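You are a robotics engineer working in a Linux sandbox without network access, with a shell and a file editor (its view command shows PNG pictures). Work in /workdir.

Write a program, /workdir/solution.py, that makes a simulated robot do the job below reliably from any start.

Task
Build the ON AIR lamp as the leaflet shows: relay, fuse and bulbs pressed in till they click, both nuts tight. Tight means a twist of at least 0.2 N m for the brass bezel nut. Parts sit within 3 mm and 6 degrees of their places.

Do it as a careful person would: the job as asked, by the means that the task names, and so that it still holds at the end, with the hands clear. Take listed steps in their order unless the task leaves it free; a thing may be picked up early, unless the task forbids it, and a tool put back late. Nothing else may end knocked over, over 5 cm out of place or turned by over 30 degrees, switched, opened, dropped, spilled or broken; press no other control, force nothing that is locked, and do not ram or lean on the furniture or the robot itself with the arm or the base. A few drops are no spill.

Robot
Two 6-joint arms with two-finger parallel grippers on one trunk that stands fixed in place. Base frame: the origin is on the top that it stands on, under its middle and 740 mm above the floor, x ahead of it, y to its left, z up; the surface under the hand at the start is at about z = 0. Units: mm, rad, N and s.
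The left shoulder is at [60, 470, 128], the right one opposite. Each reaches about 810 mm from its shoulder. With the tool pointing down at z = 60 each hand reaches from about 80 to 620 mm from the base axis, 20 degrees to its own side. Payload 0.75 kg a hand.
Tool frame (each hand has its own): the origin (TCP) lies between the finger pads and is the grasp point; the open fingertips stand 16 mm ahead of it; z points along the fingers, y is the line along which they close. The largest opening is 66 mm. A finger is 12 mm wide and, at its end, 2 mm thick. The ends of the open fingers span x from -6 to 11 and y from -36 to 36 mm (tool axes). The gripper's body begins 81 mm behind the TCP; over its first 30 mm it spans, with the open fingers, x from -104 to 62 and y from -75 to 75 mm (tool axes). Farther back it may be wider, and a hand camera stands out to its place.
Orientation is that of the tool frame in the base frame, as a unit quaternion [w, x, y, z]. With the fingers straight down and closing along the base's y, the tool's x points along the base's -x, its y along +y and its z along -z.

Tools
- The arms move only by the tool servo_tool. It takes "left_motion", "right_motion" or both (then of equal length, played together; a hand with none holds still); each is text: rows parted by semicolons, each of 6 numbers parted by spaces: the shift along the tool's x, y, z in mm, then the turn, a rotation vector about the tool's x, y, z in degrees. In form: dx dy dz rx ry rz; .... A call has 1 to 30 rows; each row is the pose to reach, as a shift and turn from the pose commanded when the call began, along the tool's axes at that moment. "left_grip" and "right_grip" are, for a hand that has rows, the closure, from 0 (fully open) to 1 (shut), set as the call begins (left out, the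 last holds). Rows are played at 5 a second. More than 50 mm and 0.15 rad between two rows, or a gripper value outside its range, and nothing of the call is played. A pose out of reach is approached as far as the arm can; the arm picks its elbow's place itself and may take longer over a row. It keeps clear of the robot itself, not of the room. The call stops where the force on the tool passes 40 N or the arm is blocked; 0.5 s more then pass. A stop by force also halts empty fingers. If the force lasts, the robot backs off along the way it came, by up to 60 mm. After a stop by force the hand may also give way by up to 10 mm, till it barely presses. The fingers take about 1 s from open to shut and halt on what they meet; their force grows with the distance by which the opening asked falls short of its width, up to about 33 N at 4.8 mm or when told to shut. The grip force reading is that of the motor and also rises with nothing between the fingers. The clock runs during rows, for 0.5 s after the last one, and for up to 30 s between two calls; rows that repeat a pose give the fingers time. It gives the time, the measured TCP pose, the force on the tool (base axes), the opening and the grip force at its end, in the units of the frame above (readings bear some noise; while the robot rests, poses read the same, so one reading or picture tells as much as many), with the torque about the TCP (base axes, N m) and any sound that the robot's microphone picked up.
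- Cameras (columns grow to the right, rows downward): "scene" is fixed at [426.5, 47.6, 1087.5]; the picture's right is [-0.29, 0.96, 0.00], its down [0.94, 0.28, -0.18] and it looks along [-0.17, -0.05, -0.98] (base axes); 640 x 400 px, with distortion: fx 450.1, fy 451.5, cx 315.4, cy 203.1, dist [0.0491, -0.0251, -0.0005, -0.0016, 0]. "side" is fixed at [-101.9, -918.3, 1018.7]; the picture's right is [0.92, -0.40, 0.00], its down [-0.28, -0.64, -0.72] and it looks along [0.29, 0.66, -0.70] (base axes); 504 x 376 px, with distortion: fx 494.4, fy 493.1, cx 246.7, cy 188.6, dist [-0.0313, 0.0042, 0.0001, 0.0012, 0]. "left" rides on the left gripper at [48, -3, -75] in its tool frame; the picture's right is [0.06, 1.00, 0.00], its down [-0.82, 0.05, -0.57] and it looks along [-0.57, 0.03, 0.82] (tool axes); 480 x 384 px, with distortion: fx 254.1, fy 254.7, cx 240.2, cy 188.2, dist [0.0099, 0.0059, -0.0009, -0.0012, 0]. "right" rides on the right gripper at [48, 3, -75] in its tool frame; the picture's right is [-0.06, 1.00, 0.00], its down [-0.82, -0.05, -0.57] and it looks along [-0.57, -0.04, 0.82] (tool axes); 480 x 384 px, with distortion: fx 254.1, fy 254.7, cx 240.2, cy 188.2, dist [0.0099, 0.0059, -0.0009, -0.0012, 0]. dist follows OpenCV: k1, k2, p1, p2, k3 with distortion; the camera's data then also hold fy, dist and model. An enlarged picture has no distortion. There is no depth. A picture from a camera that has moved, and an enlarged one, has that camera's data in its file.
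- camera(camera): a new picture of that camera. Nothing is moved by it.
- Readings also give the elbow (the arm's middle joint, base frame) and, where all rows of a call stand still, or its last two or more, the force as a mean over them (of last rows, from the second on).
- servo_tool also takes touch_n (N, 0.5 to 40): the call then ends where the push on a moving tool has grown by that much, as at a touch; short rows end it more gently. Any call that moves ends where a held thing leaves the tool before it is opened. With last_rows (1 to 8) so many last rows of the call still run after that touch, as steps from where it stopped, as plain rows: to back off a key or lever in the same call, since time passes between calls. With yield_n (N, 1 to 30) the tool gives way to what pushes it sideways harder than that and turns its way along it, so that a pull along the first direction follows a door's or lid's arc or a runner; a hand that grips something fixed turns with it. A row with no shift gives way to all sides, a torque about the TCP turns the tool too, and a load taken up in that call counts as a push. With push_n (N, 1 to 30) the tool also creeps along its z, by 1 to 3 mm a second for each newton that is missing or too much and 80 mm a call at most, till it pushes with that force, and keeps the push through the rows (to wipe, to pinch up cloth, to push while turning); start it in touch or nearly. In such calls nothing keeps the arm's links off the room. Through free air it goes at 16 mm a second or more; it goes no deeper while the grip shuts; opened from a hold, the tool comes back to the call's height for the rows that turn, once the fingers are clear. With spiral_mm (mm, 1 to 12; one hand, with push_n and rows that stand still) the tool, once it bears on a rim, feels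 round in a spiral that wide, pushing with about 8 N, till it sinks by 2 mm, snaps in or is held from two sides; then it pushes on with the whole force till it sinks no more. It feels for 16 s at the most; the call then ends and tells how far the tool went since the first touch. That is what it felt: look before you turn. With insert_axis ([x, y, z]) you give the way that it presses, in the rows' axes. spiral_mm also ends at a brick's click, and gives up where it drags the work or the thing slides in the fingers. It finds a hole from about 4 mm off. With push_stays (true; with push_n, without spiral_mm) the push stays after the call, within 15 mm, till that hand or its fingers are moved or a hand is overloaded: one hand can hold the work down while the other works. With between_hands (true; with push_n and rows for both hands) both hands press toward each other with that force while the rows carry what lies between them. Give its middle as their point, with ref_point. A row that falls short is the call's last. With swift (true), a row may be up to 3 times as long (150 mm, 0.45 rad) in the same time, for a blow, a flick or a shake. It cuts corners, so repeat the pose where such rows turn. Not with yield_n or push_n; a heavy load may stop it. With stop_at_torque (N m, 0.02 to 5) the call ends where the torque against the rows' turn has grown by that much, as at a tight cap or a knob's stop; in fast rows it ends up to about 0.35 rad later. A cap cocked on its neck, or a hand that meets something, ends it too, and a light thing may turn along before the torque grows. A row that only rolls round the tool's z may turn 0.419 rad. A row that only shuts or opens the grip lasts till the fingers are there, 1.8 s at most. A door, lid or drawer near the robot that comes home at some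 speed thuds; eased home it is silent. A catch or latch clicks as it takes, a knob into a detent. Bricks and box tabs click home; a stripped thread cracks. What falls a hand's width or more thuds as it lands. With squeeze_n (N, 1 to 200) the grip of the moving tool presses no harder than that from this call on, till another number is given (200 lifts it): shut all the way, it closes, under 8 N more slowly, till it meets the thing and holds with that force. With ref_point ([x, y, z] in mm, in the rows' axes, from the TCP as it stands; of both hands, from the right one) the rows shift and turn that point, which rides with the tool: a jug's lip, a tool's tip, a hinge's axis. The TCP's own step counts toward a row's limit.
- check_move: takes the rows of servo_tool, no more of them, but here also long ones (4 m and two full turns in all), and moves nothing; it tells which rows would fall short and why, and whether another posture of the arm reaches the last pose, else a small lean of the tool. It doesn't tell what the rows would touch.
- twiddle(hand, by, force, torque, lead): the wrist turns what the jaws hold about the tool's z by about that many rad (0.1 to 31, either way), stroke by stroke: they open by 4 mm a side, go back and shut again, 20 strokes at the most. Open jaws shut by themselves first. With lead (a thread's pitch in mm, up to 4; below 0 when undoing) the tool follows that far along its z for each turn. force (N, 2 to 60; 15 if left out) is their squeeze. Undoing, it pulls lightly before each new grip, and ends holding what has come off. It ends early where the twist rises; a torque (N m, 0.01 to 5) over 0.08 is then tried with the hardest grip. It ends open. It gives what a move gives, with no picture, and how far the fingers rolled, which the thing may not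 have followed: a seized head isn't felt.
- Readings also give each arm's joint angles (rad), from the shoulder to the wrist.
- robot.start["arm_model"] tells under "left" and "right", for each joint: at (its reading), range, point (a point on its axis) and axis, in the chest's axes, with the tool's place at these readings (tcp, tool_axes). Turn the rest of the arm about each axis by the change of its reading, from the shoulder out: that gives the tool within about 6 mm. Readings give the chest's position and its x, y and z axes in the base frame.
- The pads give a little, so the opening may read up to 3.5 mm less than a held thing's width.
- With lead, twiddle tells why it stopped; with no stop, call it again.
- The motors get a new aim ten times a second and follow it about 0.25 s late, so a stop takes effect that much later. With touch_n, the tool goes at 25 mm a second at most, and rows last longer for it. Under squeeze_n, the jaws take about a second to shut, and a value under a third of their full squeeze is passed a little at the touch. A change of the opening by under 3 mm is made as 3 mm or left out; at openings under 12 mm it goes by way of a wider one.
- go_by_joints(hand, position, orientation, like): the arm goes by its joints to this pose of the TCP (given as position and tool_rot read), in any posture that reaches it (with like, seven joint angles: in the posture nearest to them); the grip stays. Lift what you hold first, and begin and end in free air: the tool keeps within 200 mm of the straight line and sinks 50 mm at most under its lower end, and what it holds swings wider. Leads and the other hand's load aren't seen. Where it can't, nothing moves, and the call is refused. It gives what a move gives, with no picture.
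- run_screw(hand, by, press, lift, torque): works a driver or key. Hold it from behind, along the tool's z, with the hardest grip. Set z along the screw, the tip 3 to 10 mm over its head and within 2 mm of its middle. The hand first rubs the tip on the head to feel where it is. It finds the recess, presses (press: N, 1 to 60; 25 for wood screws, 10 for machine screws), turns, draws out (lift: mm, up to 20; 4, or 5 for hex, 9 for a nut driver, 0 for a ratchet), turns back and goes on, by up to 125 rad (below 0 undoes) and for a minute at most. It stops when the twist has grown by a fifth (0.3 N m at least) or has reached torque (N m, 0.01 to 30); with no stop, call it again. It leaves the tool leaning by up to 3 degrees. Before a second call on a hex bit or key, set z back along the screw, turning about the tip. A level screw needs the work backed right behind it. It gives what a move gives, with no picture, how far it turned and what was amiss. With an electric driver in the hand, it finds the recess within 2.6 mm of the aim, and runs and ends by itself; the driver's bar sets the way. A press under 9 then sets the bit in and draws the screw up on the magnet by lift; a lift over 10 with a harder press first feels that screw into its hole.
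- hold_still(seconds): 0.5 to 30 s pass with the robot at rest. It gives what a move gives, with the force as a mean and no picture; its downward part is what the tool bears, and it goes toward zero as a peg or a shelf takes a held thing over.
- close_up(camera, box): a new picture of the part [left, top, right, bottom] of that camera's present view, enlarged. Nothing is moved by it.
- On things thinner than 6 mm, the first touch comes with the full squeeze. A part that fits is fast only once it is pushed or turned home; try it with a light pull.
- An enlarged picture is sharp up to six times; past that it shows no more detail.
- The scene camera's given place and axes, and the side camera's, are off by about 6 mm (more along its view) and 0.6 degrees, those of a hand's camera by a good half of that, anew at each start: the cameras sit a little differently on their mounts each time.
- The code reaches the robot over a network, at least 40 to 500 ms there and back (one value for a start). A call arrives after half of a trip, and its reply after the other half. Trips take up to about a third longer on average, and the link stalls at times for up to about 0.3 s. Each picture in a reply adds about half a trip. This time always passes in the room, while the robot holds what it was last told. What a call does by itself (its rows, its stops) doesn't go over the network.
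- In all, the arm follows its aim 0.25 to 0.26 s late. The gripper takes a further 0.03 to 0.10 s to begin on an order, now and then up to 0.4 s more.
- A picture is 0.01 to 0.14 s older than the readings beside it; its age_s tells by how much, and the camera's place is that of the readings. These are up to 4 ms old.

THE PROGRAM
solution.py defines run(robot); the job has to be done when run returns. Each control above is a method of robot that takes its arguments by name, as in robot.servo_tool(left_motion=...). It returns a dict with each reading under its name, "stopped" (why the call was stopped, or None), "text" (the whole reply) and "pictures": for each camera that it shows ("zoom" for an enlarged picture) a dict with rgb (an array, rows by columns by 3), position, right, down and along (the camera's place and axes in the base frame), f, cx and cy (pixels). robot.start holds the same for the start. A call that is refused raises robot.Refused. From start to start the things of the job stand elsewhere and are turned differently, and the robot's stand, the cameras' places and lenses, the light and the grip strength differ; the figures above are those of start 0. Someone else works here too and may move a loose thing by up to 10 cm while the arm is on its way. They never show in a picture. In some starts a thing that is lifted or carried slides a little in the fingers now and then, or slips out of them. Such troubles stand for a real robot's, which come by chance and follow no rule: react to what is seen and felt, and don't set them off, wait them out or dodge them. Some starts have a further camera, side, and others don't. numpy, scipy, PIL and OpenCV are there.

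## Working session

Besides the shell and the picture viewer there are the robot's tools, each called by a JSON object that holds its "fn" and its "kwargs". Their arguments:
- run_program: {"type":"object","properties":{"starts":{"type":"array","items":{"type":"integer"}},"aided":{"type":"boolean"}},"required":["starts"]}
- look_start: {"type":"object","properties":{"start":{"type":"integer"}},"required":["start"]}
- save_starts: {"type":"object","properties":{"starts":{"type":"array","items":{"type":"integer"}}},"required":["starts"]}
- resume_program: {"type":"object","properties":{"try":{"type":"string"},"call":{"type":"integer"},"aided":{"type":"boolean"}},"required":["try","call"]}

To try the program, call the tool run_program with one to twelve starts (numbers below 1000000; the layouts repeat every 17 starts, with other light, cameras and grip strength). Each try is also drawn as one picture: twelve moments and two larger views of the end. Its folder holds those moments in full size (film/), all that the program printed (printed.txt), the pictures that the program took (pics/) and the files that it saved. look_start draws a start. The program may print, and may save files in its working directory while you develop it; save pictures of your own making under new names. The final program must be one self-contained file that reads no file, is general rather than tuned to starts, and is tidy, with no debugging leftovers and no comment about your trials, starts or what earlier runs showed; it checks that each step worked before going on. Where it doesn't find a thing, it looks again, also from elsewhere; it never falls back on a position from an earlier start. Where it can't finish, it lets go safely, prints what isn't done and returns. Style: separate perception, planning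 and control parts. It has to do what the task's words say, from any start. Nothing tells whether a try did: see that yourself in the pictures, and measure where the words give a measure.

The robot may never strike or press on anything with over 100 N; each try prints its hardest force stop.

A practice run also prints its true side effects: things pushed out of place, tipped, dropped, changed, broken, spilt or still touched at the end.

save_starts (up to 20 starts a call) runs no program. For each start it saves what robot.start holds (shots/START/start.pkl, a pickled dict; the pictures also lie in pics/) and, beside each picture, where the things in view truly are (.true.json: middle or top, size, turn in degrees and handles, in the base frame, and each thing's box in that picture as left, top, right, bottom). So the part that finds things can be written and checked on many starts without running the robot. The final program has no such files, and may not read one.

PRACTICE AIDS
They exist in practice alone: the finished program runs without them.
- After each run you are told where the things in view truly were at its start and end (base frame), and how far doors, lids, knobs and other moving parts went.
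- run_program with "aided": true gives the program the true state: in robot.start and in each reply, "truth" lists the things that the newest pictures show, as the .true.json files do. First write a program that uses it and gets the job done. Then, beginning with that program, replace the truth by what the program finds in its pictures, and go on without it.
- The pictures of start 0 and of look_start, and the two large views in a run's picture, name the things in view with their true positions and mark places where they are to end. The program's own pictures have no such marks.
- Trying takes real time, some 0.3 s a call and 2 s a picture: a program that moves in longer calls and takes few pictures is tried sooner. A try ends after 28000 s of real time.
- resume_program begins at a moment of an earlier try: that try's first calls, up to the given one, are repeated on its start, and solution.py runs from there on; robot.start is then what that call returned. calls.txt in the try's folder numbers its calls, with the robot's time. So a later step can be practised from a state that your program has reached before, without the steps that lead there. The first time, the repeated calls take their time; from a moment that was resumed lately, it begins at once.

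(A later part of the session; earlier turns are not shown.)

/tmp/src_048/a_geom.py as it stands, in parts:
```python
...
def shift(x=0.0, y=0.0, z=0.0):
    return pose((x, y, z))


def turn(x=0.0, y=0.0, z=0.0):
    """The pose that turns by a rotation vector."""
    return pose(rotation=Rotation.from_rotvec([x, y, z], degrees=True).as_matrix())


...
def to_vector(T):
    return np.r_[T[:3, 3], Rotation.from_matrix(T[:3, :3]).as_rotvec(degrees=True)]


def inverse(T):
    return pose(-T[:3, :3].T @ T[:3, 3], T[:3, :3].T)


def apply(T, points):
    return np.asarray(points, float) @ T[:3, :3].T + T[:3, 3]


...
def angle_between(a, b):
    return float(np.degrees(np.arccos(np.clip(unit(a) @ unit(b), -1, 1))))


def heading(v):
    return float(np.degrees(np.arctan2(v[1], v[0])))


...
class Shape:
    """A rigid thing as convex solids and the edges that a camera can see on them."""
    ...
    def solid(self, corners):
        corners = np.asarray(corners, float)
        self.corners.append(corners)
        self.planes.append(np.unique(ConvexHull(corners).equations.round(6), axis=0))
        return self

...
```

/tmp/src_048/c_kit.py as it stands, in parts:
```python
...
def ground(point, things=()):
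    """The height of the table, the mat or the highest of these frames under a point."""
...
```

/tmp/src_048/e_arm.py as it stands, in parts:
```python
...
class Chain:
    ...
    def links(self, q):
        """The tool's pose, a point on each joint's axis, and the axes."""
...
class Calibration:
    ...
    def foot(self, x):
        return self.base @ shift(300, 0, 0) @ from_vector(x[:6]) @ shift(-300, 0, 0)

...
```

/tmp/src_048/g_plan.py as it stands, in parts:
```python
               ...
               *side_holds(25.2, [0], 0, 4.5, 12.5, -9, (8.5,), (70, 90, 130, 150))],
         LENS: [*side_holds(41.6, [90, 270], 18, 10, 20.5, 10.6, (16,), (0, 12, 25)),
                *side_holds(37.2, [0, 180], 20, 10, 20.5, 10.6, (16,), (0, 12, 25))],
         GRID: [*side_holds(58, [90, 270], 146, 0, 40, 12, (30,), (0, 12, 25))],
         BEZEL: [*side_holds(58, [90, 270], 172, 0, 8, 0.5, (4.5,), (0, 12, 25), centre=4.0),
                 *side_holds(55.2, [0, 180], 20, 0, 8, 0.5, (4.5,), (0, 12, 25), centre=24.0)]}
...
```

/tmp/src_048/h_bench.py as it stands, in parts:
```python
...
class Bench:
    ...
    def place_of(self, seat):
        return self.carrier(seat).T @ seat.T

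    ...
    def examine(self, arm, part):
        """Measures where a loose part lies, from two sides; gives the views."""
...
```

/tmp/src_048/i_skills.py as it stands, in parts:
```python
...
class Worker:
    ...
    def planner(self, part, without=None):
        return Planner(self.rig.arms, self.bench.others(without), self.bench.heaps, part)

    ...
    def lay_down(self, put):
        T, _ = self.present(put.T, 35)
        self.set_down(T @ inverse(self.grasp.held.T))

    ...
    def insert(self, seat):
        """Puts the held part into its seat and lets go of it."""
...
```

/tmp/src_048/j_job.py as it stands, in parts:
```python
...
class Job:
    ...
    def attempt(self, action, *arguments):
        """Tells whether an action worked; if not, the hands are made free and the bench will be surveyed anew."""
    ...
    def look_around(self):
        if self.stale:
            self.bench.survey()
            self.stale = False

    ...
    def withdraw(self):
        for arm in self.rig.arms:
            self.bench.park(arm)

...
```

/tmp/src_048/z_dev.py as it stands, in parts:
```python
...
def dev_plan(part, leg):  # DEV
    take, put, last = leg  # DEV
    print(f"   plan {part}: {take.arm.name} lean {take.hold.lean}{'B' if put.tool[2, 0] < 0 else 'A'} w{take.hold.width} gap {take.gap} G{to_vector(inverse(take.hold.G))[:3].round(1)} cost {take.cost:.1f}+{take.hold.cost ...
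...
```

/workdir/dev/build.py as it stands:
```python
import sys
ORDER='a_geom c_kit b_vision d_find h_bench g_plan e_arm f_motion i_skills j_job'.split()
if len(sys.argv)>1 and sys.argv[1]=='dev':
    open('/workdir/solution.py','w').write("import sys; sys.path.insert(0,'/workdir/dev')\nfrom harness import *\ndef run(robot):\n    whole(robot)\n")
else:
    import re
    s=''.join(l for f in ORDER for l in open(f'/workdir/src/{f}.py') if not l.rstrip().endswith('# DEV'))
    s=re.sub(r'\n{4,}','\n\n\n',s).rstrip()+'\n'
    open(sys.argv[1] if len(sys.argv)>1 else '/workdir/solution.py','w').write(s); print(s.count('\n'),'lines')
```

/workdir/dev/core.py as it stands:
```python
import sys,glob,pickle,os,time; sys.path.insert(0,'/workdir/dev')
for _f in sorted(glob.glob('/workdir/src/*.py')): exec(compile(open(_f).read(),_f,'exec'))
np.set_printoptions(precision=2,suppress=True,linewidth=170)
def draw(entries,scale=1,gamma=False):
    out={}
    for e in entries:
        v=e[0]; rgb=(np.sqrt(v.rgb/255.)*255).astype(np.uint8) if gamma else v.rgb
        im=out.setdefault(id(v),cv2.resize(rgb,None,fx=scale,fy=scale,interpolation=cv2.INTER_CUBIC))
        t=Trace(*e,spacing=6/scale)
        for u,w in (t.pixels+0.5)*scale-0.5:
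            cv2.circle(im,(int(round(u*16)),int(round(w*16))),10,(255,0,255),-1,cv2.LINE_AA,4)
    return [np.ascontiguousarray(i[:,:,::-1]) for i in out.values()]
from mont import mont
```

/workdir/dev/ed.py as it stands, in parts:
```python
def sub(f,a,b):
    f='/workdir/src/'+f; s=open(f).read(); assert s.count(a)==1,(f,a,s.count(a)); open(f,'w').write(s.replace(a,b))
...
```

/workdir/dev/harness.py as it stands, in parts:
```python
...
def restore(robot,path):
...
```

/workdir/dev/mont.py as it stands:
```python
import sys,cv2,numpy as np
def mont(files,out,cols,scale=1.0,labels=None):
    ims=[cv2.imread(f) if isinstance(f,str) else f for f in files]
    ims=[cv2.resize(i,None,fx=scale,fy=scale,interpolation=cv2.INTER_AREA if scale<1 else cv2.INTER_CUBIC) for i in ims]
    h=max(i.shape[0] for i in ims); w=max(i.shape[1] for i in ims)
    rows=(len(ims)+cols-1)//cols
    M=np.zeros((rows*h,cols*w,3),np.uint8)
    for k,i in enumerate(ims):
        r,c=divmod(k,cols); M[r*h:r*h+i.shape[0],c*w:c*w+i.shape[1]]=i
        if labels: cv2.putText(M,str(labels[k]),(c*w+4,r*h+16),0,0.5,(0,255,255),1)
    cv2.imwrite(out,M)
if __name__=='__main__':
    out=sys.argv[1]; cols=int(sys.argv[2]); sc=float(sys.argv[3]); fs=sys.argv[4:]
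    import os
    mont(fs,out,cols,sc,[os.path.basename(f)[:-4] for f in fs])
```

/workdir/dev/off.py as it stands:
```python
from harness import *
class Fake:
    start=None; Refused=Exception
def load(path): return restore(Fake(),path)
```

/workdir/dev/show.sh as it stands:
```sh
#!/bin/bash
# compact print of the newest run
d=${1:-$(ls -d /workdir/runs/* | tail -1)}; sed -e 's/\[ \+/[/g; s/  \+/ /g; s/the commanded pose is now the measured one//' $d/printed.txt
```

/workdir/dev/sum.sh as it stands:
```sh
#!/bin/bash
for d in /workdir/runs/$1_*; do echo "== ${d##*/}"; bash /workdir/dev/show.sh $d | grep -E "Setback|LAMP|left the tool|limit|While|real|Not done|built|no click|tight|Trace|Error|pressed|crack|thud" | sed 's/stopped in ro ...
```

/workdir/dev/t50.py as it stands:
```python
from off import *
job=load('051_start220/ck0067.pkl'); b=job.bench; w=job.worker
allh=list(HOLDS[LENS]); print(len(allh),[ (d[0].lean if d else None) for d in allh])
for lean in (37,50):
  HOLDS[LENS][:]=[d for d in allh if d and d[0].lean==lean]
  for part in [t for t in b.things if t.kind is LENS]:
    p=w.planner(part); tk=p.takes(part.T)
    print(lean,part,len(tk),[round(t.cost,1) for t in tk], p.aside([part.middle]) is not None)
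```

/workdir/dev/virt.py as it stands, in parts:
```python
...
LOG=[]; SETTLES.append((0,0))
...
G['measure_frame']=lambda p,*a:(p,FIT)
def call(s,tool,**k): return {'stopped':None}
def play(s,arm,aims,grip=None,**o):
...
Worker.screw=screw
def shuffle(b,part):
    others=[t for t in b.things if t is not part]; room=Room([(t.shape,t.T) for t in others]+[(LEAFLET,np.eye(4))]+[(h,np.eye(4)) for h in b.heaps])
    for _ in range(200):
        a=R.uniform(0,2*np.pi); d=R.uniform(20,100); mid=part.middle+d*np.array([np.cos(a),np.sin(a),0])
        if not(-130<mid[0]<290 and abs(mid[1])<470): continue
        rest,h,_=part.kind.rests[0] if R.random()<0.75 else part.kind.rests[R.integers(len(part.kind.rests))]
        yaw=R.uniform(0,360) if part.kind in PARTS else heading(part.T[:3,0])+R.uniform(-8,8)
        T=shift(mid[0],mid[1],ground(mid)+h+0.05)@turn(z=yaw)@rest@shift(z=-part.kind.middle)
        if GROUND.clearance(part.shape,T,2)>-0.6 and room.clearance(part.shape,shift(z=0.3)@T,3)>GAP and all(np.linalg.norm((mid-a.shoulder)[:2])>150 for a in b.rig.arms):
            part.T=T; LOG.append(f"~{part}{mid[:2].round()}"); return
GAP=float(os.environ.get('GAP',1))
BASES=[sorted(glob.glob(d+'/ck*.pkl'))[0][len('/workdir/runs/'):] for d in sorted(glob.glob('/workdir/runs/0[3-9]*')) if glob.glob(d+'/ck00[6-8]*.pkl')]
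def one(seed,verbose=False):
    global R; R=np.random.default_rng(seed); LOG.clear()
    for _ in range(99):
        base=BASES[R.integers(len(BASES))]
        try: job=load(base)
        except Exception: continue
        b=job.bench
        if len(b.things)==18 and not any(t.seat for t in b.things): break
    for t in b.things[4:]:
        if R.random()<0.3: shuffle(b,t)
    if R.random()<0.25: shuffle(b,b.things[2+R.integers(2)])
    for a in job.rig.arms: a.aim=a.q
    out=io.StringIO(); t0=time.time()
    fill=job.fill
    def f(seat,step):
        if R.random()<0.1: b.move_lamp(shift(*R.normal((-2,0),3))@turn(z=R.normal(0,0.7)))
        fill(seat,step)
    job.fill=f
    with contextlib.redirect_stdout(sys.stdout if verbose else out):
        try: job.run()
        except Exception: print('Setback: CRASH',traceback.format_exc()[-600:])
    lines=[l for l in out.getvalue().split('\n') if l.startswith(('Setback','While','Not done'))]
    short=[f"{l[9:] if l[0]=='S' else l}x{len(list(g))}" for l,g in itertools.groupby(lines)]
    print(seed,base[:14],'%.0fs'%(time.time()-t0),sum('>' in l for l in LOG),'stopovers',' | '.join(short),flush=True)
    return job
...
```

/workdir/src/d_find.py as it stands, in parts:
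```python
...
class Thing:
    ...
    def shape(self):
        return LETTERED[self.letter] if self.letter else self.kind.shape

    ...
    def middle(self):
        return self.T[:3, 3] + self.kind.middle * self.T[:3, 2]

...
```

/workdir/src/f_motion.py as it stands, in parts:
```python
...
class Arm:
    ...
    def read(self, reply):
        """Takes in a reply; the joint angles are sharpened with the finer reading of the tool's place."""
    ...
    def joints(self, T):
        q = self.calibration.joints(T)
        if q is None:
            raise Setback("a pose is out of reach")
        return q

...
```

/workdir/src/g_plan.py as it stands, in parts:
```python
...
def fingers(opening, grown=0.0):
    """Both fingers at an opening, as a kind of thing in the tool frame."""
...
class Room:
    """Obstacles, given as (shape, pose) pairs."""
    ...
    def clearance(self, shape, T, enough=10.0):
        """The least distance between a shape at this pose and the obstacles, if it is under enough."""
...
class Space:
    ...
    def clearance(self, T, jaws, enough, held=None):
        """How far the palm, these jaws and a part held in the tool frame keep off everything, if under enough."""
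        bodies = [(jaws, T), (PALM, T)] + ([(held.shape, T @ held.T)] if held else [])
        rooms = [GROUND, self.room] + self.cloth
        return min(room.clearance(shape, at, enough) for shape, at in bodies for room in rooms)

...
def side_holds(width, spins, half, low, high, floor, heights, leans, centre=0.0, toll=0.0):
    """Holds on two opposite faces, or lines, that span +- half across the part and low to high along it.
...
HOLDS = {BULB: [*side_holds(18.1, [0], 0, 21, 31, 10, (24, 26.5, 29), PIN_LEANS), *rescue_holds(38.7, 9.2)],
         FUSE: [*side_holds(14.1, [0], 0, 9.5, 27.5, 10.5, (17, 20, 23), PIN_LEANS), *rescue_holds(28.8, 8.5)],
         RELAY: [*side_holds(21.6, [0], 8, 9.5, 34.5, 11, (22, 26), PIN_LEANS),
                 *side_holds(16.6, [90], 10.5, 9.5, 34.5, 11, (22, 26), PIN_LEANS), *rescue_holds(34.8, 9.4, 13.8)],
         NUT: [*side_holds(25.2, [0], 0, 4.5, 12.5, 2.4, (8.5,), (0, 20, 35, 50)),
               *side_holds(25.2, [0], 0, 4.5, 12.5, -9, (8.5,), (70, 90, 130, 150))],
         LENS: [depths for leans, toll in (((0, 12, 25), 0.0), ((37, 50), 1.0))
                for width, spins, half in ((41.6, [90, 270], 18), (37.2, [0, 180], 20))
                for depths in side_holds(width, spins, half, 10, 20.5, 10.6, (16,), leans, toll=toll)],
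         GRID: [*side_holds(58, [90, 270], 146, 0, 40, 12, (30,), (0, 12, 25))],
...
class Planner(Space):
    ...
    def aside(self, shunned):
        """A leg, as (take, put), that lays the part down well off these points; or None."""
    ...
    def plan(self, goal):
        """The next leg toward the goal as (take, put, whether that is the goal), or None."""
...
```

```bash
cd /workdir/dev; python - <<'EOF'
from ed import *
sub('g_plan.py','''         LENS: [depths for leans, toll in (((0, 12, 25), 0.0), ((37, 50), 1.0))
                for width, spins, half in ((41.6, [90, 270], 18), (37.2, [0, 180], 20))
                for depths in side_holds(width, spins, half, 10, 20.5, 10.6, (16,), leans, toll=toll)],''','''         LENS: [*side_holds(41.6, [90, 270], 18, 10, 20.5, 10.6, (16,), (0, 12, 25)),
                *side_holds(37.2, [0, 180], 20, 10, 20.5, 10.6, (16,), (0, 12, 25)),
                *side_holds(41.6, [90, 270], 18, 10, 20.5, 10.6, (18,), (37, 50), toll=1.0),
                *side_holds(37.2, [0, 180], 20, 10, 20.5, 10.6, (18,), (37, 50), toll=1.0)],''')
EOF
python t50.py | cut -c1-200; python - <<'EOF'
import sys; sys.path.insert(0,'/workdir/dev')
from off import *
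for d in HOLDS[LENS][24:28]:
    print([(h.lean,round(h.cost,2),to_vector(inverse(h.G))[:3].round(1).tolist(),apply(h.G,[(-3,0,16.3),(8,0,16.3)])[:,2].round(1)) for h in d])
EOF
python sweep_ped.py lens 200
```

```text
40 [0, 0, 12, 12, 25, 25, 0, 0, 12, 12, 25, 25, 0, 0, 12, 12, 25, 25, 0, 0, 12, 12, 25, 25, 37, 37, 50, 50, 37, 37, 50, 50, 37, 37, 50, 50, 37, 37, 50, 50]
37 lens O 8 [np.float64(0.1), np.float64(0.1), np.float64(0.2), np.float64(0.2), np.float64(0.3), np.float64(0.3), np.float64(0.3), np.float64(0.3)] True
37 lens N 6 [np.float64(0.3), np.float64(0.3), np.float64(0.5), np.float64(0.5), np.float64(0.6), np.float64(0.6)] True
37 lens R 1 [np.float64(0.1)] True
37 lens I 8 [np.float64(0.3), np.float64(0.3), np.float64(0.3), np.float64(0.3), np.float64(1.1), np.float64(1.1), np.float64(1.2), np.float64(1.2)] True
37 lens A 5 [np.float64(0.0), np.float64(0.1), np.float64(0.5), np.float64(0.9), np.float64(1.1)] True
50 lens O 4 [np.float64(0.4), np.float64(0.4), np.float64(0.7), np.float64(0.7)] True
50 lens N 2 [np.float64(0.4), np.float64(0.4)] True
50 lens R 0 [] False
50 lens I 6 [np.float64(0.4), np.float64(0.4), np.float64(0.6), np.float64(0.6), np.float64(2.1), np.float64(2.1)] True
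50 lens A 2 [np.float64(0.2), np.float64(0.6)] True
[(37, np.float64(1.8), [-8.8, 0.0, 26.4], array([11.6, 18.2])), (37, np.float64(1.89), [-8.8, 0.0, 27.9], array([12.8, 19.4])), (37, np.float64(2.01), [-8.8, 0.0, 29.4], array([14. , 20.6]))]
[(37, np.float64(1.8), [12.8, 0.0, 26.4], array([17.6, 11. ])), (37, np.float64(1.89), [12.8, 0.0, 27.9], array([18.8, 12.2])), (37, np.float64(2.01), [12.8, 0.0, 29.4], array([20. , 13.4]))]
[(50, np.float64(1.74), [-11.8, 0.0, 23.6], array([11.4, 19.8])), (50, np.float64(1.81), [-11.8, 0.0, 25.1], array([12.4, 20.8])), (50, np.float64(1.91), [-11.8, 0.0, 26.6], array([13.3, 21.8]))]
[(50, np.float64(1.74), [15.8, 0.0, 23.6], array([19.1, 10.6])), (50, np.float64(1.81), [15.8, 0.0, 25.1], array([20. , 11.6])), (50, np.float64(1.91), [15.8, 0.0, 26.6], array([21. , 12.6]))]
(130, np.False_) n, fail, stopover [8, 0, 7]
(130, np.True_) n, fail, stopover [6, 5, 1]
(140, np.False_) n, fail, stopover [13, 0, 10]
(140, np.True_) n, fail, stopover [17, 9, 8]
(150, np.False_) n, fail, stopover [20, 0, 13]
(150, np.True_) n, fail, stopover [15, 1, 12]
(160, np.False_) n, fail, stopover [19, 0, 7]
(160, np.True_) n, fail, stopover [15, 0, 13]
(170, np.False_) n, fail, stopover [21, 0, 8]
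(170, np.True_) n, fail, stopover [14, 0, 12]
(180, np.False_) n, fail, stopover [20, 0, 10]
(180, np.True_) n, fail, stopover [20, 0, 10]
(190, np.False_) n, fail, stopover [5, 0, 2]
(190, np.True_) n, fail, stopover [7, 0, 5]
187.10914015769958
```

```bash
cat > /workdir/solution.py <<'EOF'
import sys; sys.path.insert(0,'/workdir/dev')
from harness import *
def run(robot):
    job=restore(robot,'051_start225/ck0071.pkl'); b=job.bench; w=job.worker; rig=job.rig
    allh=list(HOLDS[LENS]); done=[]
    def dist(t): return min(np.linalg.norm((t.middle-a.shoulder)[:2]) for a in rig.arms)
    def one(lean):
        job.look_around()
        part=min([t for t in b.things if t.kind is LENS and t.letter not in done],key=dist)
        print('LENS',part,part.middle.round(),round(dist(part)),'tilt',round(angle_between(part.T[:3,2],UP)))
        HOLDS[LENS][:]=[d for d in allh if lean is None or d and d[0].lean==lean]
        views=w.examine(part,w.planner(part).aside([part.middle]))
        leg=w.planner(part).aside([part.middle])
        if not leg: print('no leg'); done.append(part.letter); return
        take,put=leg; core.dev_plan(part,(take,put,False))
        w.take(part,take,put,views); w.lay_down(put); done.append(part.letter)
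        w.examine(part,(take,put))
    for lean in (50,37,50,37,50):
        any(job.attempt(one,lean) for _ in range(3))
    job.withdraw()
EOF
```

```text
(no output)
```

{"fn": "resume_program", "kwargs": {"try": "051_start225", "call": 71, "aided": true}}

```text
start 225: the program ran to its end; ended at 550 s after 156 calls; force stops 0; side effects: none; picture: runs/052_start225/film.png
truly, at the start (base frame, mm): white reflector grid middle [370.0, 35.0, 32.0], turned -90.0 degrees; red letter lens middle [170.0, -351.0, 17.0], turned 115.0 degrees; red letter lens middle [285.0, -207.0, 21.0], turned -153.0 degrees; red letter lens middle [265.0, 297.0, 21.0], turned 158.0 degrees; red letter lens middle [330.0, 477.0, 11.0], turned 65.0 degrees; red letter lens middle [165.0, 224.0, 16.0], turned 170.0 degrees; black lamp bezel middle [463.0, 35.0, 22.0], turned -90.0 degrees; blue tally relay middle [424.0, 263.0, 19.0], turned -129.0 degrees; orange fuse carrier middle [428.0, -194.0, 17.0], turned 167.0 degrees; push-in bulb middle [363.0, 370.0, 19.0], turned 19.0 degrees; push-in bulb middle [502.0, 443.0, 14.0], turned 77.0 degrees; push-in bulb middle [402.0, 314.0, 19.0], turned -63.0 degrees; push-in bulb middle [495.0, -249.0, 19.0], turned -169.0 degrees; push-in bulb middle [416.0, -300.0, 19.0], turned -120.0 degrees; brass bezel nut middle [382.0, -341.0, 17.0], turned -72.0 degrees; brass bezel nut middle [493.0, -297.0, 17.0], turned -37.0 degrees
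truly, at the end (base frame, mm): white reflector grid middle [370.0, 35.0, 32.0], turned -90.0 degrees; red letter lens middle [231.0, -266.0, 21.0], turned -150.0 degrees; red letter lens middle [335.0, -295.0, 21.0], turned 0.0 degrees; red letter lens middle [265.0, 297.0, 21.0], turned 158.0 degrees; red letter lens middle [135.0, 245.0, 11.0], turned -90.0 degrees; red letter lens middle [280.0, 394.0, 21.0], turned -119.0 degrees; black lamp bezel middle [463.0, 35.0, 22.0], turned -90.0 degrees; blue tally relay middle [424.0, 263.0, 19.0], turned -129.0 degrees; orange fuse carrier middle [427.0, -194.0, 17.0], turned 159.0 degrees; push-in bulb middle [362.0, 373.0, 19.0], turned 106.0 degrees; push-in bulb middle [501.0, 443.0, 14.0], turned 92.0 degrees; push-in bulb middle [400.0, 311.0, 19.0], turned -135.0 degrees; push-in bulb middle [493.0, -247.0, 19.0], turned 132.0 degrees; push-in bulb middle [413.0, -299.0, 19.0], turned 169.0 degrees; brass bezel nut middle [382.0, -341.0, 17.0], turned -72.0 degrees; brass bezel nut middle [493.0, -297.0, 17.0], turned -37.0 degrees
score 0.88 moved [-0.  0.1 0.1] [-0.1 0.1 -0.1] cal 0.0/0.00(0.00,0)
      grasp off [ 0.21 -0.2  -0.86] closed 36.7 37.2
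   #3 in hand lens O score 0.67 moved [-0.1 0.  0.8] [ 0. -0.8 0.2] cal 0.0/0.00(0.00,0)
   #4 in hand lens O score 0.71 moved [ 0.2 -0.1 -0.2] [-0.1 -0.4 -0. ] cal 0.4/0.04(1.00,36)
   #5 examine lens O score 0.94 moved [ 0.2 0.7 -0.7] [0.3 0. 0.1] cal 0.4/0.04(0.99,172)
LENS lens R [-96. 189.  20.] 265 tilt 12
   #6 examine lens R score 0.82 moved [-0. -0.2 -0.9] [-0.1 -2.1 -0.2] cal 0.2/0.13(0.95,237)
   plan lens R: left lean 37B w41.6 gap 7 G[12.8  0.  26.4] cost 0.5+1.8+0.2 stopover [ 20. 360.  10.]
   #7 hover lens R score 0.84 moved [0. 0.1 0.3] [0.2 0.2 0.1] cal 0.1/0.28(0.96,245)
      grasp off [0.34 0.27 0.11] closed 41.0 41.6
   #8 in hand lens R score 0.56 moved [ 2.9 -0.1 3.3] [-0.1 2.9 0.3] cal 0.2/0.14(0.97,187)
   #9 in hand lens R score 0.86 moved [-0.3 0.2 0.4] [ 0.2 -0.2 -0.1] cal 0.6/0.11(0.85,107)
   #10 examine lens R score 0.76 moved [-0.4 -1.5 -0.3] [-0.3 0.1 0.1] cal 0.3/0.08(0.93,242)
LENS lens A [  5. 262.  26.] 266 tilt 0
   #11 examine lens A score 0.91 moved [ 0.2 0.3 -1.4] [ 0.7 -0.5 -0.1] cal 0.7/0.19(0.98,162)
no leg
LENS lens I [ 70. 442.  15.] 269 tilt 0
   #12 examine lens I score 0.87 moved [-0. -0.4 -1.5] [-0.6 -0.1 0. ] cal 0.4/0.09(0.94,138)
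   plan lens I: left lean 37A w41.6 gap 7 G[-8.8  0.  26.4] cost 0.1+1.8+0.1 stopover [-125.  210.    0.]
   #13 hover lens I score 0.95 moved [-0. 0. -0.] [ 0. -0.1 -0. ] cal 0.5/0.10(0.95,77)
      grasp off [0.11 0.05 0.  ] closed 41.0 41.6
   #14 in hand lens I score 0.79 moved [ 0.2 -0.1 0.2] [-0. -0.1 0.1] cal 0.3/0.07(0.94,69)
   #15 in hand lens I score 0.84 moved [-0.1 0.1 0.1] [0.1 0.1 0.1] cal 0.2/0.04(1.00,16)
   #16 examine lens I score 0.90 moved [-0.2 -0.3 -0.8] [0.1 0.3 0. ] cal 0.2/0.05(0.96,102)
LENS lens N [  25. -242.   25.] 347 tilt 1
   #17 examine lens N score 0.94 moved [-0. -0.1 -0.8] [ 0.1 -0.8 -0. ] cal 0.5/0.19(0.99,145)
   plan lens N: right lean 50B w37.2 gap 7 G[15.8  0.  23.6] cost 0.4+1.7+0.3 stopover [  75. -330.   10.]
   #18 hover lens N score 0.96 moved [-0. 0. 0.] [0.1 0.1 0.1] cal 0.4/0.17(1.00,288)
      grasp off [-0.21 -0.06 -0.43] closed 36.7 37.2
   #19 in hand lens N score 0.80 moved [-0.4 -0.  0.4] [-0.  0.1 0.3] cal 0.2/0.07(0.95,85)
   #20 in hand lens N score 0.71 moved [-0.  0.1 0.1] [ 0.1 -0.4 0. ] cal 0.5/0.06(1.00,75)
   #21 examine lens N score 0.95 moved [0.3 1. 0. ] [0.2 0.1 0.1] cal 0.4/0.14(0.98,190)
```

```bash
cd /workdir/dev; python - <<'EOF'
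s=open('virt.py').read()
a=s.index("def shuffle(b,part):"); e=s.index("GAP=float")
s=s[:a]+'''def settle_on_edge(part,T,mid):
    """tilts a part off the mat's nearest edge until its far side meets the table"""
    out=np.asarray(mid[:2])-MAT_CENTRE; k=int(np.argmax(np.abs(out)-MAT_HALF)); d=np.eye(3)[k]*np.sign(out[k]); best=None
    for tilt in np.arange(0,32,1.0):
        P=shift(*mid)@turn(*np.cross(UP,d)*tilt)@shift(*-mid)@T; P=shift(z=-14)@P
        pts=apply(P,DENSE(part.kind)); over=(np.abs(pts[:,:2]-MAT_CENTRE)<MAT_HALF).all(1)
        P=shift(z=(np.where(over,MAT_TOP,0)-pts[:,2]).max()+0.05)@P
        z=apply(P,(0,0,part.kind.middle))[2]
        if best is None or z<best[0]-0.02: best=(z,P)
    return best[1]
@functools.lru_cache(None)
def DENSE(kind):
    c=kind.shape.cloud; r=np.random.default_rng(0); out=[c]
    for k in kind.shape.corners:
        i,j=r.integers(len(k),size=(2,400)); t=r.random((400,1)); out.append(k[i]*t+k[j]*(1-t))
    return np.vstack(out)
def shuffle(b,part):
    others=[t for t in b.things if t is not part]; room=Room([(t.shape,t.T) for t in others]+[(LEAFLET,np.eye(4))]+[(h,np.eye(4)) for h in b.heaps])
    for _ in range(200):
        a=R.uniform(0,2*np.pi); d=R.uniform(20,100); mid=part.middle+d*np.array([np.cos(a),np.sin(a),0])
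        if not(-130<mid[0]<290 and abs(mid[1])<470): continue
        rest,h,_=part.kind.rests[0] if R.random()<0.75 else part.kind.rests[R.integers(len(part.kind.rests))]
        yaw=R.uniform(0,360) if part.kind in PARTS else heading(part.T[:3,0])+R.uniform(-8,8)
        T=shift(mid[0],mid[1],ground(mid)+h+0.05)@turn(z=yaw)@rest@shift(z=-part.kind.middle)
        if part.kind in PARTS and GROUND.clearance(part.shape,T,2)<-0.6: T=settle_on_edge(part,T,apply(T,(0,0,part.kind.middle)))
        if GROUND.clearance(part.shape,T,2)>-0.9 and room.clearance(part.shape,shift(z=0.3)@T,3)>GAP and all(np.linalg.norm((mid-a.shoulder)[:2])>145 for a in b.rig.arms):
            part.T=T; LOG.append(f"~{part}{mid[:2].round()}"); return
'''+s[e:]
s=s.replace("if R.random()<0.3: shuffle(b,t)","if R.random()<0.6: shuffle(b,t)")
s=s.replace("def call(s,tool,**k): return {'stopped':None}","def call(s,tool,**k): return {'stopped':None,'text':''}")
open('virt.py','w').write(s)
EOF
(nohup python virt.py 1000 1120 > /tmp/virt1.txt 2>&1 &) ; cd ..; python dev/build.py dev; cat solution.py
```

```text
import sys; sys.path.insert(0,'/workdir/dev')
from harness import *
def run(robot):
    whole(robot)
```

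{"fn": "run_program", "kwargs": {"starts": [209,206], "aided": true}}

```text
start 209: the program ran to its end; ended at 1959 s after 1060 calls; force stops 0; side effects: none; picture: runs/053_start209/film.png
truly, at the start (base frame, mm): white reflector grid middle [351.0, 68.0, 32.0], turned -87.0 degrees; red letter lens middle [224.0, -324.0, 21.0], turned -166.0 degrees; red letter lens middle [152.0, -80.0, 15.0], turned 50.0 degrees; red letter lens middle [173.0, 256.0, 17.0], turned -179.0 degrees; red letter lens middle [512.0, 420.0, 19.0], turned -166.0 degrees; red letter lens middle [251.0, 353.0, 21.0], turned 8.0 degrees; black lamp bezel middle [463.0, 35.0, 22.0], turned -90.0 degrees; blue tally relay middle [330.0, 457.0, 9.0], turned 88.0 degrees; orange fuse carrier middle [469.0, -182.0, 17.0], turned 172.0 degrees; push-in bulb middle [350.0, 374.0, 19.0], turned -104.0 degrees; push-in bulb middle [310.0, 355.0, 19.0], turned -165.0 degrees; push-in bulb middle [383.0, 381.0, 19.0], turned 177.0 degrees; push-in bulb middle [427.0, -171.0, 19.0], turned -103.0 degrees; push-in bulb middle [403.0, -264.0, 19.0], turned -97.0 degrees; brass bezel nut middle [504.0, -234.0, 17.0], turned -103.0 degrees; brass bezel nut middle [417.0, -374.0, 10.0], turned -160.0 degrees
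truly, at the end (base frame, mm): white reflector grid middle [255.0, 35.0, 48.0], turned -90.0 degrees; red letter lens middle [255.0, 154.0, 71.0], turned 90.0 degrees; red letter lens middle [255.0, 107.0, 71.0], turned -90.0 degrees; red letter lens middle [255.0, 11.0, 71.0], turned -90.0 degrees; red letter lens middle [256.0, -37.0, 71.0], turned 90.0 degrees; red letter lens middle [256.0, -85.0, 71.0], turned -90.0 degrees; black lamp bezel middle [256.0, 35.0, 73.0], turned -90.0 degrees; blue tally relay middle [268.0, 59.0, 35.0], turned 92.0 degrees; orange fuse carrier middle [242.0, 59.0, 33.0], turned 166.0 degrees; push-in bulb middle [256.0, 107.0, 37.0], turned -164.0 degrees; push-in bulb middle [256.0, 11.0, 37.0], turned -135.0 degrees; push-in bulb middle [256.0, 155.0, 37.0], turned -104.0 degrees; push-in bulb middle [256.0, -37.0, 37.0], turned 147.0 degrees; brass bezel nut middle [256.0, 193.0, 83.0], turned 148.0 degrees; brass bezel nut middle [257.0, -123.0, 83.0], turned 170.0 degrees; teal t-shirt middle [319.0, -534.0, 36.0], its own corners (two of the hem, then the upper outer ends) [[395.0, -537.0, 1.0], [312.0, -563.0, 2.0], [292.0, -445.0, 10.0], [374.0, -600.0, 1.0]], the middle of its top edge [236.0, -476.0, 2.0], 17% lying open

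start 206: the program ran to its end; ended at 1829 s after 945 calls; force stops 0; side effects: none; picture: runs/053_start206/film.png
truly, at the start (base frame, mm): white reflector grid middle [370.0, -65.0, 32.0], turned -90.0 degrees; red letter lens middle [269.0, -392.0, 21.0], turned -108.0 degrees; red letter lens middle [153.0, -226.0, 11.0], turned 171.0 degrees; red letter lens middle [172.0, 202.0, 17.0], turned -177.0 degrees; red letter lens middle [425.0, 352.0, 17.0], turned 66.0 degrees; red letter lens middle [288.0, 238.0, 21.0], turned 121.0 degrees; black lamp bezel middle [463.0, -65.0, 22.0], turned -90.0 degrees; blue tally relay middle [474.0, 215.0, 19.0], turned 177.0 degrees; orange fuse carrier middle [384.0, -290.0, 17.0], turned -148.0 degrees; push-in bulb middle [359.0, 241.0, 19.0], turned -92.0 degrees; push-in bulb middle [301.0, 161.0, 19.0], turned 17.0 degrees; push-in bulb middle [306.0, 364.0, 9.0], turned 145.0 degrees; push-in bulb middle [460.0, -291.0, 19.0], turned -57.0 degrees; push-in bulb middle [488.0, -462.0, 19.0], turned -148.0 degrees; brass bezel nut middle [404.0, -374.0, 17.0], turned -95.0 degrees; brass bezel nut middle [317.0, -297.0, 17.0], turned 134.0 degrees
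truly, at the end (base frame, mm): white reflector grid middle [253.0, -65.0, 48.0], turned -91.0 degrees; red letter lens middle [255.0, 54.0, 71.0], turned 89.0 degrees; red letter lens middle [254.0, 7.0, 71.0], turned -91.0 degrees; red letter lens middle [253.0, -90.0, 71.0], turned -91.0 degrees; red letter lens middle [252.0, -137.0, 71.0], turned -91.0 degrees; red letter lens middle [251.0, -186.0, 71.0], turned -91.0 degrees; black lamp bezel middle [254.0, -65.0, 73.0], turned -91.0 degrees; blue tally relay middle [266.0, -41.0, 35.0], turned 88.0 degrees; orange fuse carrier middle [240.0, -41.0, 32.0], turned -162.0 degrees; push-in bulb middle [255.0, 7.0, 37.0], turned 131.0 degrees; push-in bulb middle [253.0, -89.0, 37.0], turned 90.0 degrees; push-in bulb middle [255.0, 55.0, 37.0], turned -61.0 degrees; push-in bulb middle [252.0, -137.0, 37.0], turned 162.0 degrees; push-in bulb middle [252.0, -185.0, 37.0], turned 147.0 degrees; brass bezel nut middle [251.0, -223.0, 83.0], turned -66.0 degrees; brass bezel nut middle [256.0, 93.0, 83.0], turned 69.0 degrees
```

```bash
cd /workdir; bash dev/sum.sh 053; echo; cat /tmp/virt1.txt | cut -c1-220 | awk 'NF>5' | head -40; wc -l /tmp/virt1.txt; pgrep -af virt.py
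```

```text
== 053_start206
 tight [0. 0.2 0.33] [0.22 0.37]
 LAMP MOVED [-1.57 -0.51 0. 0. 0. -0.57]
 tight [0. 0.29 0.34] [0.3 0.29]
The lamp is built.
real 2582 cpu 137
== 053_start209
      2 S: the relay cannot be put down as it is held.
S: the bulb is not in the fingers as it was taken.
 tight [0. 0.3 0.36] [0.27 0.36]
 tight [0. 0.48] [0.44]
The lamp is built.
real 2833 cpu 175

1002 040_start1058/ 103s 3 stopovers the bulb cannot be taken where it lies.x8 | Not done: bulb, grid, lens A, lens N, lens I, lens O, lens R, bezel, nut, nut.x1
1009 044_start102/c 435s 28 stopovers the relay could not be laid out for its last leg.x7 | Not done: relay.x1
1014 040_start1058/ 85s 2 stopovers the bulb cannot be taken where it lies.x8 | Not done: bulb, grid, lens A, lens N, lens I, lens O, lens R, bezel, nut, nut.x1
1021 032_start5/ck0 63s 3 stopovers the nut cannot be taken where it lies.x8 | Not done: nut.x1
1023 033_start42/ck 59s 3 stopovers the nut cannot be taken where it lies.x7 | Not done: nut.x1
1024 040_start1029/ 62s 4 stopovers the nut cannot be taken where it lies.x8 | Not done: nut.x1
1025 044_start102/c 103s 1 stopovers the relay cannot be taken where it lies.x7 | Not done: relay.x1
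1028 040_start1041/ 106s 2 stopovers the bulb cannot be taken where it lies.x8 | Not done: bulb, grid, lens A, lens N, lens I, lens O, lens R, bezel, nut, nut.x1
1034 040_start1058/ 87s 2 stopovers the bulb cannot be taken where it lies.x8 | Not done: bulb, grid, lens A, lens N, lens I, lens O, lens R, bezel, nut, nut.x1
1036 034_start57/ck 74s 12 stopovers the relay could not be laid out for its last leg.x2
1038 034_start65/ck 60s 3 stopovers the nut cannot be taken where it lies.x1
1040 033_start50/ck 46s 0 stopovers the bulb cannot be taken where it lies.x8 | Not done: bulb, grid, lens A, lens N, lens I, lens O, lens R, bezel, nut, nut.x1
72 /tmp/virt1.txt
```

```bash
cd /workdir; grep -v "^   \[" runs/053_start209/printed.txt | cut -c1-200 | sed -n 1,110p
```

```text
      resume True [-0.37 -0.09  0.08]
      resume True [-0.08 -0.11 -0.17]
      frame base 0.92 [-0.12  0.01  1.61  0.14  1.1  -0.03]
      frame grid 1.0 [-18.79  32.96   1.12   0.02   0.23   3.12]
      frame bezel 0.93 [ 0.08 -0.04 -1.65 -0.27 -1.02  0.02]
   survey: gr[91,33] be[203,,,0] R[,-9,318] O[,-36,-359] N[-110,-116] I[254,386] A[-89,221] re[,74,422] fu[,210,-213] nu[,244,-269] nu[,158,-409] bu[,53,313] bu[,174,-208] bu[,98,337] bu[,135,-298] bu
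       cal 21.1/3.14(0.85,686)       cal 11.7/0.56(0.93,646)       cal 2.4/0.75(0.96,829)       cal 1.4/0.32(0.95,591)       cal 0.8/0.36(1.00,214)       cal 1.0/0.53(0.93,322)       cal 0.9/0.22(1.00
       cal 24.6/5.11(0.83,572)       cal 12.9/0.89(0.92,606)       cal 1.9/0.54(0.95,720)       cal 0.8/0.38(0.95,583)       cal 0.6/0.32(0.97,176)       cal 1.1/0.44(0.91,306)       cal 1.0/0.19(0.99
ck 70 SEAT relay [12. 24.] t=166
   #1 examine relay score 0.85 moved [-0.1 -0.2 1.1] [-2.7 -2.3 -0.1] cal 0.6/0.10(1.00,76)
   plan relay: left lean 90A w21.6 gap 4 G[24.  0.  9.] cost 0.2+0.6+0.1 stopover [ -2. 240.  18.]
   #2 hover relay score 0.93 moved [ 0.1 -0. -0. ] [-0.1 0.3 -0.1] cal 0.6/0.11(0.99,167)
      grasp off [ 0.43 -0.28 -0.48] closed 21.1 21.6
   #3 in hand relay score 0.98 moved [0.1 0.1 0.1] [-0.1 -0.3 0.2] cal 0.0/0.03(1.00,71)
   #4 in hand relay score 0.93 moved [-0.  0.  0.1] [-0.1 -0.2 0.1] cal 0.4/0.20(0.97,150)
   #5 examine relay score 0.94 moved [-0.8 0.2 -0.6] [-0.9 0.7 0.1] cal 0.5/0.06(0.98,214)
   plan relay: left lean 55B w21.6 gap 7 G[20.   0.  23.1] cost 0.8+0.6+0.8 
   #6 hover relay score 0.93 moved [ 0. 0. -0.] [0. 0. 0.1] cal 0.5/0.13(0.99,159)
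      grasp off [ 3.06 -0.7  -4.94] closed 21.1 21.6
   #7 in hand relay score 0.99 moved [-0.2 0.4 -0.1] [-0.2 0.2 0.4] cal 0.6/0.19(0.99,184)
Setback: the relay cannot be put down as it is held.
ck 125       frame base 0.95 [-0.11 -0.08  1.4  -0.06  1.02  0.01]
      frame grid 1.0 [-0.37 -0.07 -0.34  0.02  0.   -0.13]
      frame bezel 0.94 [-0.02 -0.07 -0.3  -0.02 -0.02  0.01]
   survey: gr[91,33] be[203,,,0] R[,-9,318] O[,-36,-359] N[-110,-116] I[254,386] A[-89,221] re[,19,234] fu[,210,-213] nu[,244,-269] nu[,158,-409] bu[,53,313] bu[,174,-208] bu[,98,337] bu[,135,-298] bu
SEAT relay [12. 24.] t=262
   #8 examine relay score 0.94 moved [ 0. -0.4 0.2] [ 1.4 -0. -1. ] cal 0.2/0.09(0.99,106)
   plan relay: left lean 55B w21.6 gap 7 G[20.   0.  23.1] cost 1.4+0.6+0.8 
   #9 hover relay score 0.92 moved [ 0.  0.1 -0. ] [-0.1 -0.1 0.1] cal 0.5/0.13(0.99,169)
      grasp off [ 3.03 -0.23 -5.56] closed 20.8 21.6
   #10 in hand relay score 1.00 moved [-0.8 0.2 -0.5] [-0.1 0.6 0.2] cal 0.4/0.14(0.99,179)
Setback: the relay cannot be put down as it is held.
ck 163       frame base 0.95 [-0.1  -0.12  1.35 -0.08  1.05  0.01]
      frame grid 1.0 [-0.32  0.01 -0.01  0.    0.   -0.16]
      frame bezel 0.94 [ 0.02 -0.04 -0.16 -0.   -0.04 -0.  ]
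   survey: gr[91,33] be[203,,,0] R[,-9,318] O[,-36,-359] N[-110,-116] I[254,386] A[-89,221] re[,17,230] fu[,210,-213] nu[,244,-269] nu[,158,-409] bu[,53,313] bu[,174,-208] bu[,98,337] bu[,135,-298] bu
SEAT fuse [-14.  24.] t=317
   #11 examine fuse score 0.87 moved [0.1 0.2 0.6] [ 0.2 -0. -0.4] cal 0.7/0.12(0.98,167)
   plan fuse: right lean 65B w14.1 gap 7 G[20.1  0.  20.5] cost 0.8+0.9+1.5 
   #12 hover fuse score 0.75 moved [0. 0. 0.] [ 0.1 -0.  0.3] cal 0.3/0.08(0.96,103)
      grasp off [0.68 0.16 0.23] closed 12.4 14.1
   #13 in hand fuse score 0.76 moved [-0.2 0.2 -0.1] [-0.1 0.1 0.1] cal 0.1/0.09(1.00,80)
   #14 in hand fuse score 0.75 moved [ 0.  0.2 -0. ] [-0.  0.2 0.1] cal 0.7/0.08(0.96,299)
      seat [-0.01  0.2 ] 0.97 408
      lined up 0.22 8 sunk 1.09 [-0.32  0.31] [  0.6 -12.4   4.7]
      push 7 [-0.25  0.49  3.52] [0.1 8.9 6. ]
      push 12 [-0.28  0.54  1.34] [-0.7 -4.9 12.2]
      push 18 [-0.31  0.6  -2.54] [ -0.2 -11.1  18.8]
      inserted [-0.31  0.6  -2.54] 0.28 [ -0.2 -11.1  18.8] True
      seat [0.09 0.16] 0.98 316
   #15 inspect fuse score 0.71 moved [0.1 0.1 1.2] [-0.2 -0.5 0. ] cal 0.8/0.16(0.99,272)
      height 1.2 
ck 217 SEAT relay [12. 24.] t=398
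   #16 examine relay score 0.94 moved [ 0.1 -0.1 1.1] [-0.2 -0.2 -0.5] cal 0.2/0.02(0.99,111)
   plan relay: left lean 65A w21.6 gap 7 G[21.9  0.  19.8] cost 0.0+0.6+0.0 stopover [  1. 229.  18.]
   #17 hover relay score 0.93 moved [0.1 0. 0.1] [-0.1 0.1 0. ] cal 0.2/0.10(1.00,156)
      grasp off [-0.39 -0.25 -0.29] closed 20.8 21.6
   #18 in hand relay score 0.97 moved [-0.3 0.1 0.1] [-0.1 -0.3 0.2] cal 0.1/0.14(0.99,137)
   #19 in hand relay score 0.96 moved [-0. -0.  0.1] [-0.1 0.  0.2] cal 0.3/0.07(1.00,89)
   #20 examine relay score 0.95 moved [ 0.3 -0.3 -0.1] [-0.  0.2 -0.2] cal 0.2/0.07(0.93,254)
   plan relay: left lean 45A w21.6 gap 7 G[-16.4   0.   30.4] cost 1.9+0.7+1.2 
   #21 hover relay score 0.91 moved [-0.  0.  0.1] [-0.3 0.2 -0.2] cal 0.1/0.06(0.87,87)
      grasp off [-0.26  0.18 -0.49] closed 20.8 21.6
   #22 in hand relay score 0.73 moved [-0.  0.1 -1.4] [ 0.2 1.7 -0.2] cal 0.2/0.08(0.91,130)
   #23 in hand relay score 0.84 moved [-0. 0. -0.] [0. 0.8 0. ] cal 0.0/0.18(1.00,99)
      seat [0.05 0.01] 1.0 127
      lined up 0.29 2 sunk -0.19 [ 0.17 -0.62] [-1.2 -0.1  5.9]
      push 7 [ 0.03 -0.23  8.3 ] [ 2.1 -2.2  5.6]
      push 12 [ 0.01 -0.24  7.02] [ 1.8 -4.  12.2]
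      resume True [0.08 0.03 0.17]
   #24 in hand relay score 0.70 moved [-0.2 -0. -0.1] [ 0.1 0.1 -0.1] 
      push 12 [-0.15 -0.71  4.72] [ 0.1  3.9 14.7]
      push 18 [-0.23 -0.78  2.42] [ 1.5 -2.9 17.7]
      push 24 [-0.22 -0.68  1.08] [ 0.1  2.9 25. ]
      inserted [-0.38 -0.67  1.05] 0.51 [ 0.1  2.9 25. ] True
      seat [-0.08 -0.17] 0.95 586
   #25 inspect relay score 0.94 moved [ 0.3 -0.2 0.2] [-0.7 0.7 0.2] cal 0.6/0.13(0.97,404)
      height 0.37 
ck 285 SEAT bulb [  0. -24.] t=538
   #26 examine bulb score 0.88 moved [-0.1 -0.1 0.4] [ 0.7 0.2 -0.5] cal 0.3/0.02(0.95,221)
   plan bulb: left lean 65B w18.1 gap 7 G[26.   0.  21.7] cost 0.3+1.0+1.5 
   #27 hover bulb score 0.88 moved [-0. -0.1 -0. ] [-0.1 -0. -0.2] cal 0.3/0.05(0.99,155)
      grasp off [-0.25  0.19 -0.1 ] closed 16.2 18.1
   #28 in hand bulb score 0.96 moved [-0.2 0.1 -0.1] [-0. -0.  0.1] cal 0.2/0.05(0.96,81)
   #29 in hand bulb score 0.79 moved [-0. -0.1 -0.1] [ 0. -0. -0.1] cal 0.5/0.10(0.98,215)
      seat [ 0.1  -0.14] 0.97 361
      lined up 0.26 4 sunk 3.23 [-0.77 -0.25] [-0.9  0.3  1. ]
      push 12 [-0.85 -0.46  1.25] [-0.5  2.6 13.6]
      push 18 [-0.62 -0.55  0.31] [-1.9 10.7 22.5]
      inserted [-0.62 -0.55  0.31] 0.29 [-1.9 10.7 22.5] True
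      seat [ 0.19 -0.29] 1.0 341
   #30 inspect bulb score 0.87 moved [ 0. -0.  0.6] [ 0.1 -0.2 0. ] cal 0.6/0.09(1.00,247)
      height 0.6 
ck 320 SEAT bulb [ 0. 72.] t=607
   #31 examine bulb score 0.84 moved [ 0. -0.  0.1] [-0.1 -0.4 0.9] cal 0.3/0.06(0.98,178)
   plan bulb: left lean 55B w18.1 gap 7 G[23.7  0.  25.7] cost 0.0+1.0+0.5 
   #32 hover bulb score 0.78 moved [-0.1 -0.1 0. ] [ 0.  0.2 -0.2] cal 0.3/0.09(0.97,238)
      grasp off [ 0.04 -0.03  0.47] closed 16.2 18.1
   #33 in hand bulb score 0.77 moved [0.3 0.1 0.1] [-0. -0.5 0. ] cal 0.4/0.06(0.99,79)
   #34 in hand bulb score 0.92 moved [0.1 0.1 0. ] [-0. -0.3 0.1] cal 0.3/0.07(1.00,205)
      seat [-0.01  0.02] 0.99 344
      lined up 0.2 3 sunk 3.81 [-0.7   0.23] [0.2 2.8 3.3]
      push 12 [-0.77  0.04  0.74] [ 1.3 -0.4 11.1]
      push 18 [-0.45 -0.15 -0.14] [-0.8  0.  22.6]
      inserted [-0.45 -0.15 -0.14] 0.67 [-0.8  0.  22.6] True
      seat [ 0.19 -0.16] 0.98 272
   #35 inspect bulb score 0.83 moved [ 0. -0.  0.5] [0.2 0.3 0. ] cal 0.3/0.08(0.99,305)
      height 0.49 
ck 354 SEAT bulb [  0. -72.] t=668
   #36 examine bulb score 0.83 moved [-0.1 0.2 0.6] [-0.1 -0.6 -1.3] cal 0.5/0.15(0.98,164)
```

```bash
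cd /workdir/dev; cat > t209.py <<'EOF'
from off import *
job=load('053_start209/ck0125.pkl'); b=job.bench; w=job.worker
job2=load('053_start209/ck0163.pkl')
part=[t for t in b.things if t.kind is RELAY][0]; print(part.middle, to_vector(part.T).round(1))
seat=STEPS[0][0]
take,put,last=w.planner(part).plan(b.place_of(seat))
tool=take.tool; print(take.arm.name,take.hold.lean,take.cost,'tool',tool[:3,3].round(),'z',tool[:3,2].round(2),'x',tool[:3,0].round(2),np.degrees(take.arm.joints(tool)).round())
for t in b.things:
    if t is part: continue
    room=Room([(t.shape,t.T)])
    c=[room.clearance(Shape().solid(k),tool,60) for k in PALM.corners]+[room.clearance(fingers(36).shape,tool,60)]
    if min(c)<60: print(t,t.middle.round(),np.round(c))
print('ground',[round(GROUND.clearance(Shape().solid(k),tool,90)) for k in PALM.corners],GROUND.clearance(fingers(36).shape,tool,60))
q=take.arm.joints(tool); T,P,A=take.arm.chain.links(q); print(apply(take.arm.calibration.foot(take.arm.calibration.x),P).round())
EOF
python t209.py; sed -n 95,125p ../runs/053_start209/calls.txt; ls ../runs/053_start209/pics | grep -v json | sed -n 36,60p | tr '\n' ' '; grep "^   \[" ../runs/053_start209/printed.txt | cut -c1-200 | head
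```

```text
[ 18.5  234.02  18.44] [ -3.5 234.3  18.8 127.4   0.6 125.1]
left 55 0.7330187929358392 tool [ 27. 234.  27.] z [-0.59 -0.01 -0.81] x [-0.81  0.02  0.59] [ 29.  22. 108.  21.  82.  18.]
board [ 0.  0. 20.] [45. 60.  5. 60. 36.]
base [ 0.  0. 20.] [42. 49. 60. 60. 23.]
grid [91. 33. 31.] [20. 34. 24. 38.  5.]
bezel [203.  -0.  20.] [60. 60. 34. 60. 60.]
lens R [ -9. 318.  25.] [60. 60. 60. 60. 29.]
bulb [ 53. 313.  19.] [59. 60. 60. 60. 36.]
bulb [ 98. 337.  19.] [38. 60. 60. 60. 55.]
bulb [123. 339.  19.] [52. 60. 60. 60. 59.]
ground [69, 87, 21, 81] 1.5521972526855734
[[-201.  433.  128.]
 [-201.  433.  128.]
 [ -56.  349.  384.]
 [ 145.  238.  191.]
 [ 145.  238.  191.]
 [ 145.  238.  191.]]
95 209.9 s servo_tool
96 212.4 s servo_tool
97 214.0 s servo_tool
98 215.1 s hold_still
99 215.2 s camera
100 222.3 s servo_tool
101 223.1 s servo_tool
102 224.2 s hold_still
103 224.3 s camera
104 233.0 s servo_tool
105 234.0 s servo_tool
106 235.1 s hold_still
107 235.2 s camera
108 236.8 s servo_tool
109 238.4 s servo_tool
110 239.2 s servo_tool
111 240.1 s servo_tool
112 240.9 s servo_tool
113 241.7 s servo_tool
114 243.3 s servo_tool
115 245.2 s servo_tool
116 246.2 s hold_still
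117 246.3 s camera
118 247.6 s hold_still
119 249.5 s servo_tool
120 250.9 s servo_tool
121 252.5 s servo_tool
122 253.5 s servo_tool
123 254.5 s servo_tool
124 256.3 s servo_tool
125 258.1 s servo_tool
1032_right.png 1037_right.png 1041_right.png 1052_right.png 1062_right.png 1073_right.png 107_left.png 1084_right.png 1093_right.png 1105_right.png 1119_right.png 111_left.png 121_left.png 126_left.png 130_left.png 141_left.png 152_scene.png 153_zoom.png 154_zoom.png 155_zoom.png 156_zoom.png 157_zoom.png 158_zoom.png 159_zoom.png 163_left.png    [386 servo_tool] heard: snap 
   [519 servo_tool] the left tool went since the first touch: [1.0, 0.3, -1.8] 
   [526 servo_tool] heard: snap 
   [595 servo_tool] heard: snap 
   [658 servo_tool] heard: snap 
   [732 servo_tool] heard: snap 
   [804 servo_tool] heard: snap 
   [955 servo_tool] heard: snap 
   [1308 servo_tool] the right tool went since the first touch: [-0.5, -1.3, -5.3] | stopped in row 3 (right hand): it sank and bears again, or is held from two sides; the commanded pose is now the me
   [1522 servo_tool] the right tool went since the first touch: [-0.3, -0.9, -8.8] | stopped in row 3 (right hand): it sank and bears again, or is held from two sides; the commanded pose is now the me
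```

```bash
cd /workdir; ls runs/053_start209/film; python dev/mont.py /tmp/m.png 3 1.1 runs/053_start209/pics/{126_left,130_left,141_left}.png runs/053_start209/pics/152_scene.png runs/053_start209/film/0[45]*.png
```

```text
00_0s.png
01_59s.png
02_126s.png
03_201s.png
04_310s.png
05_474s.png
06_729s.png
07_943s.png
08_1166s.png
09_1363s.png
10_1679s.png
11_1959s.png
```

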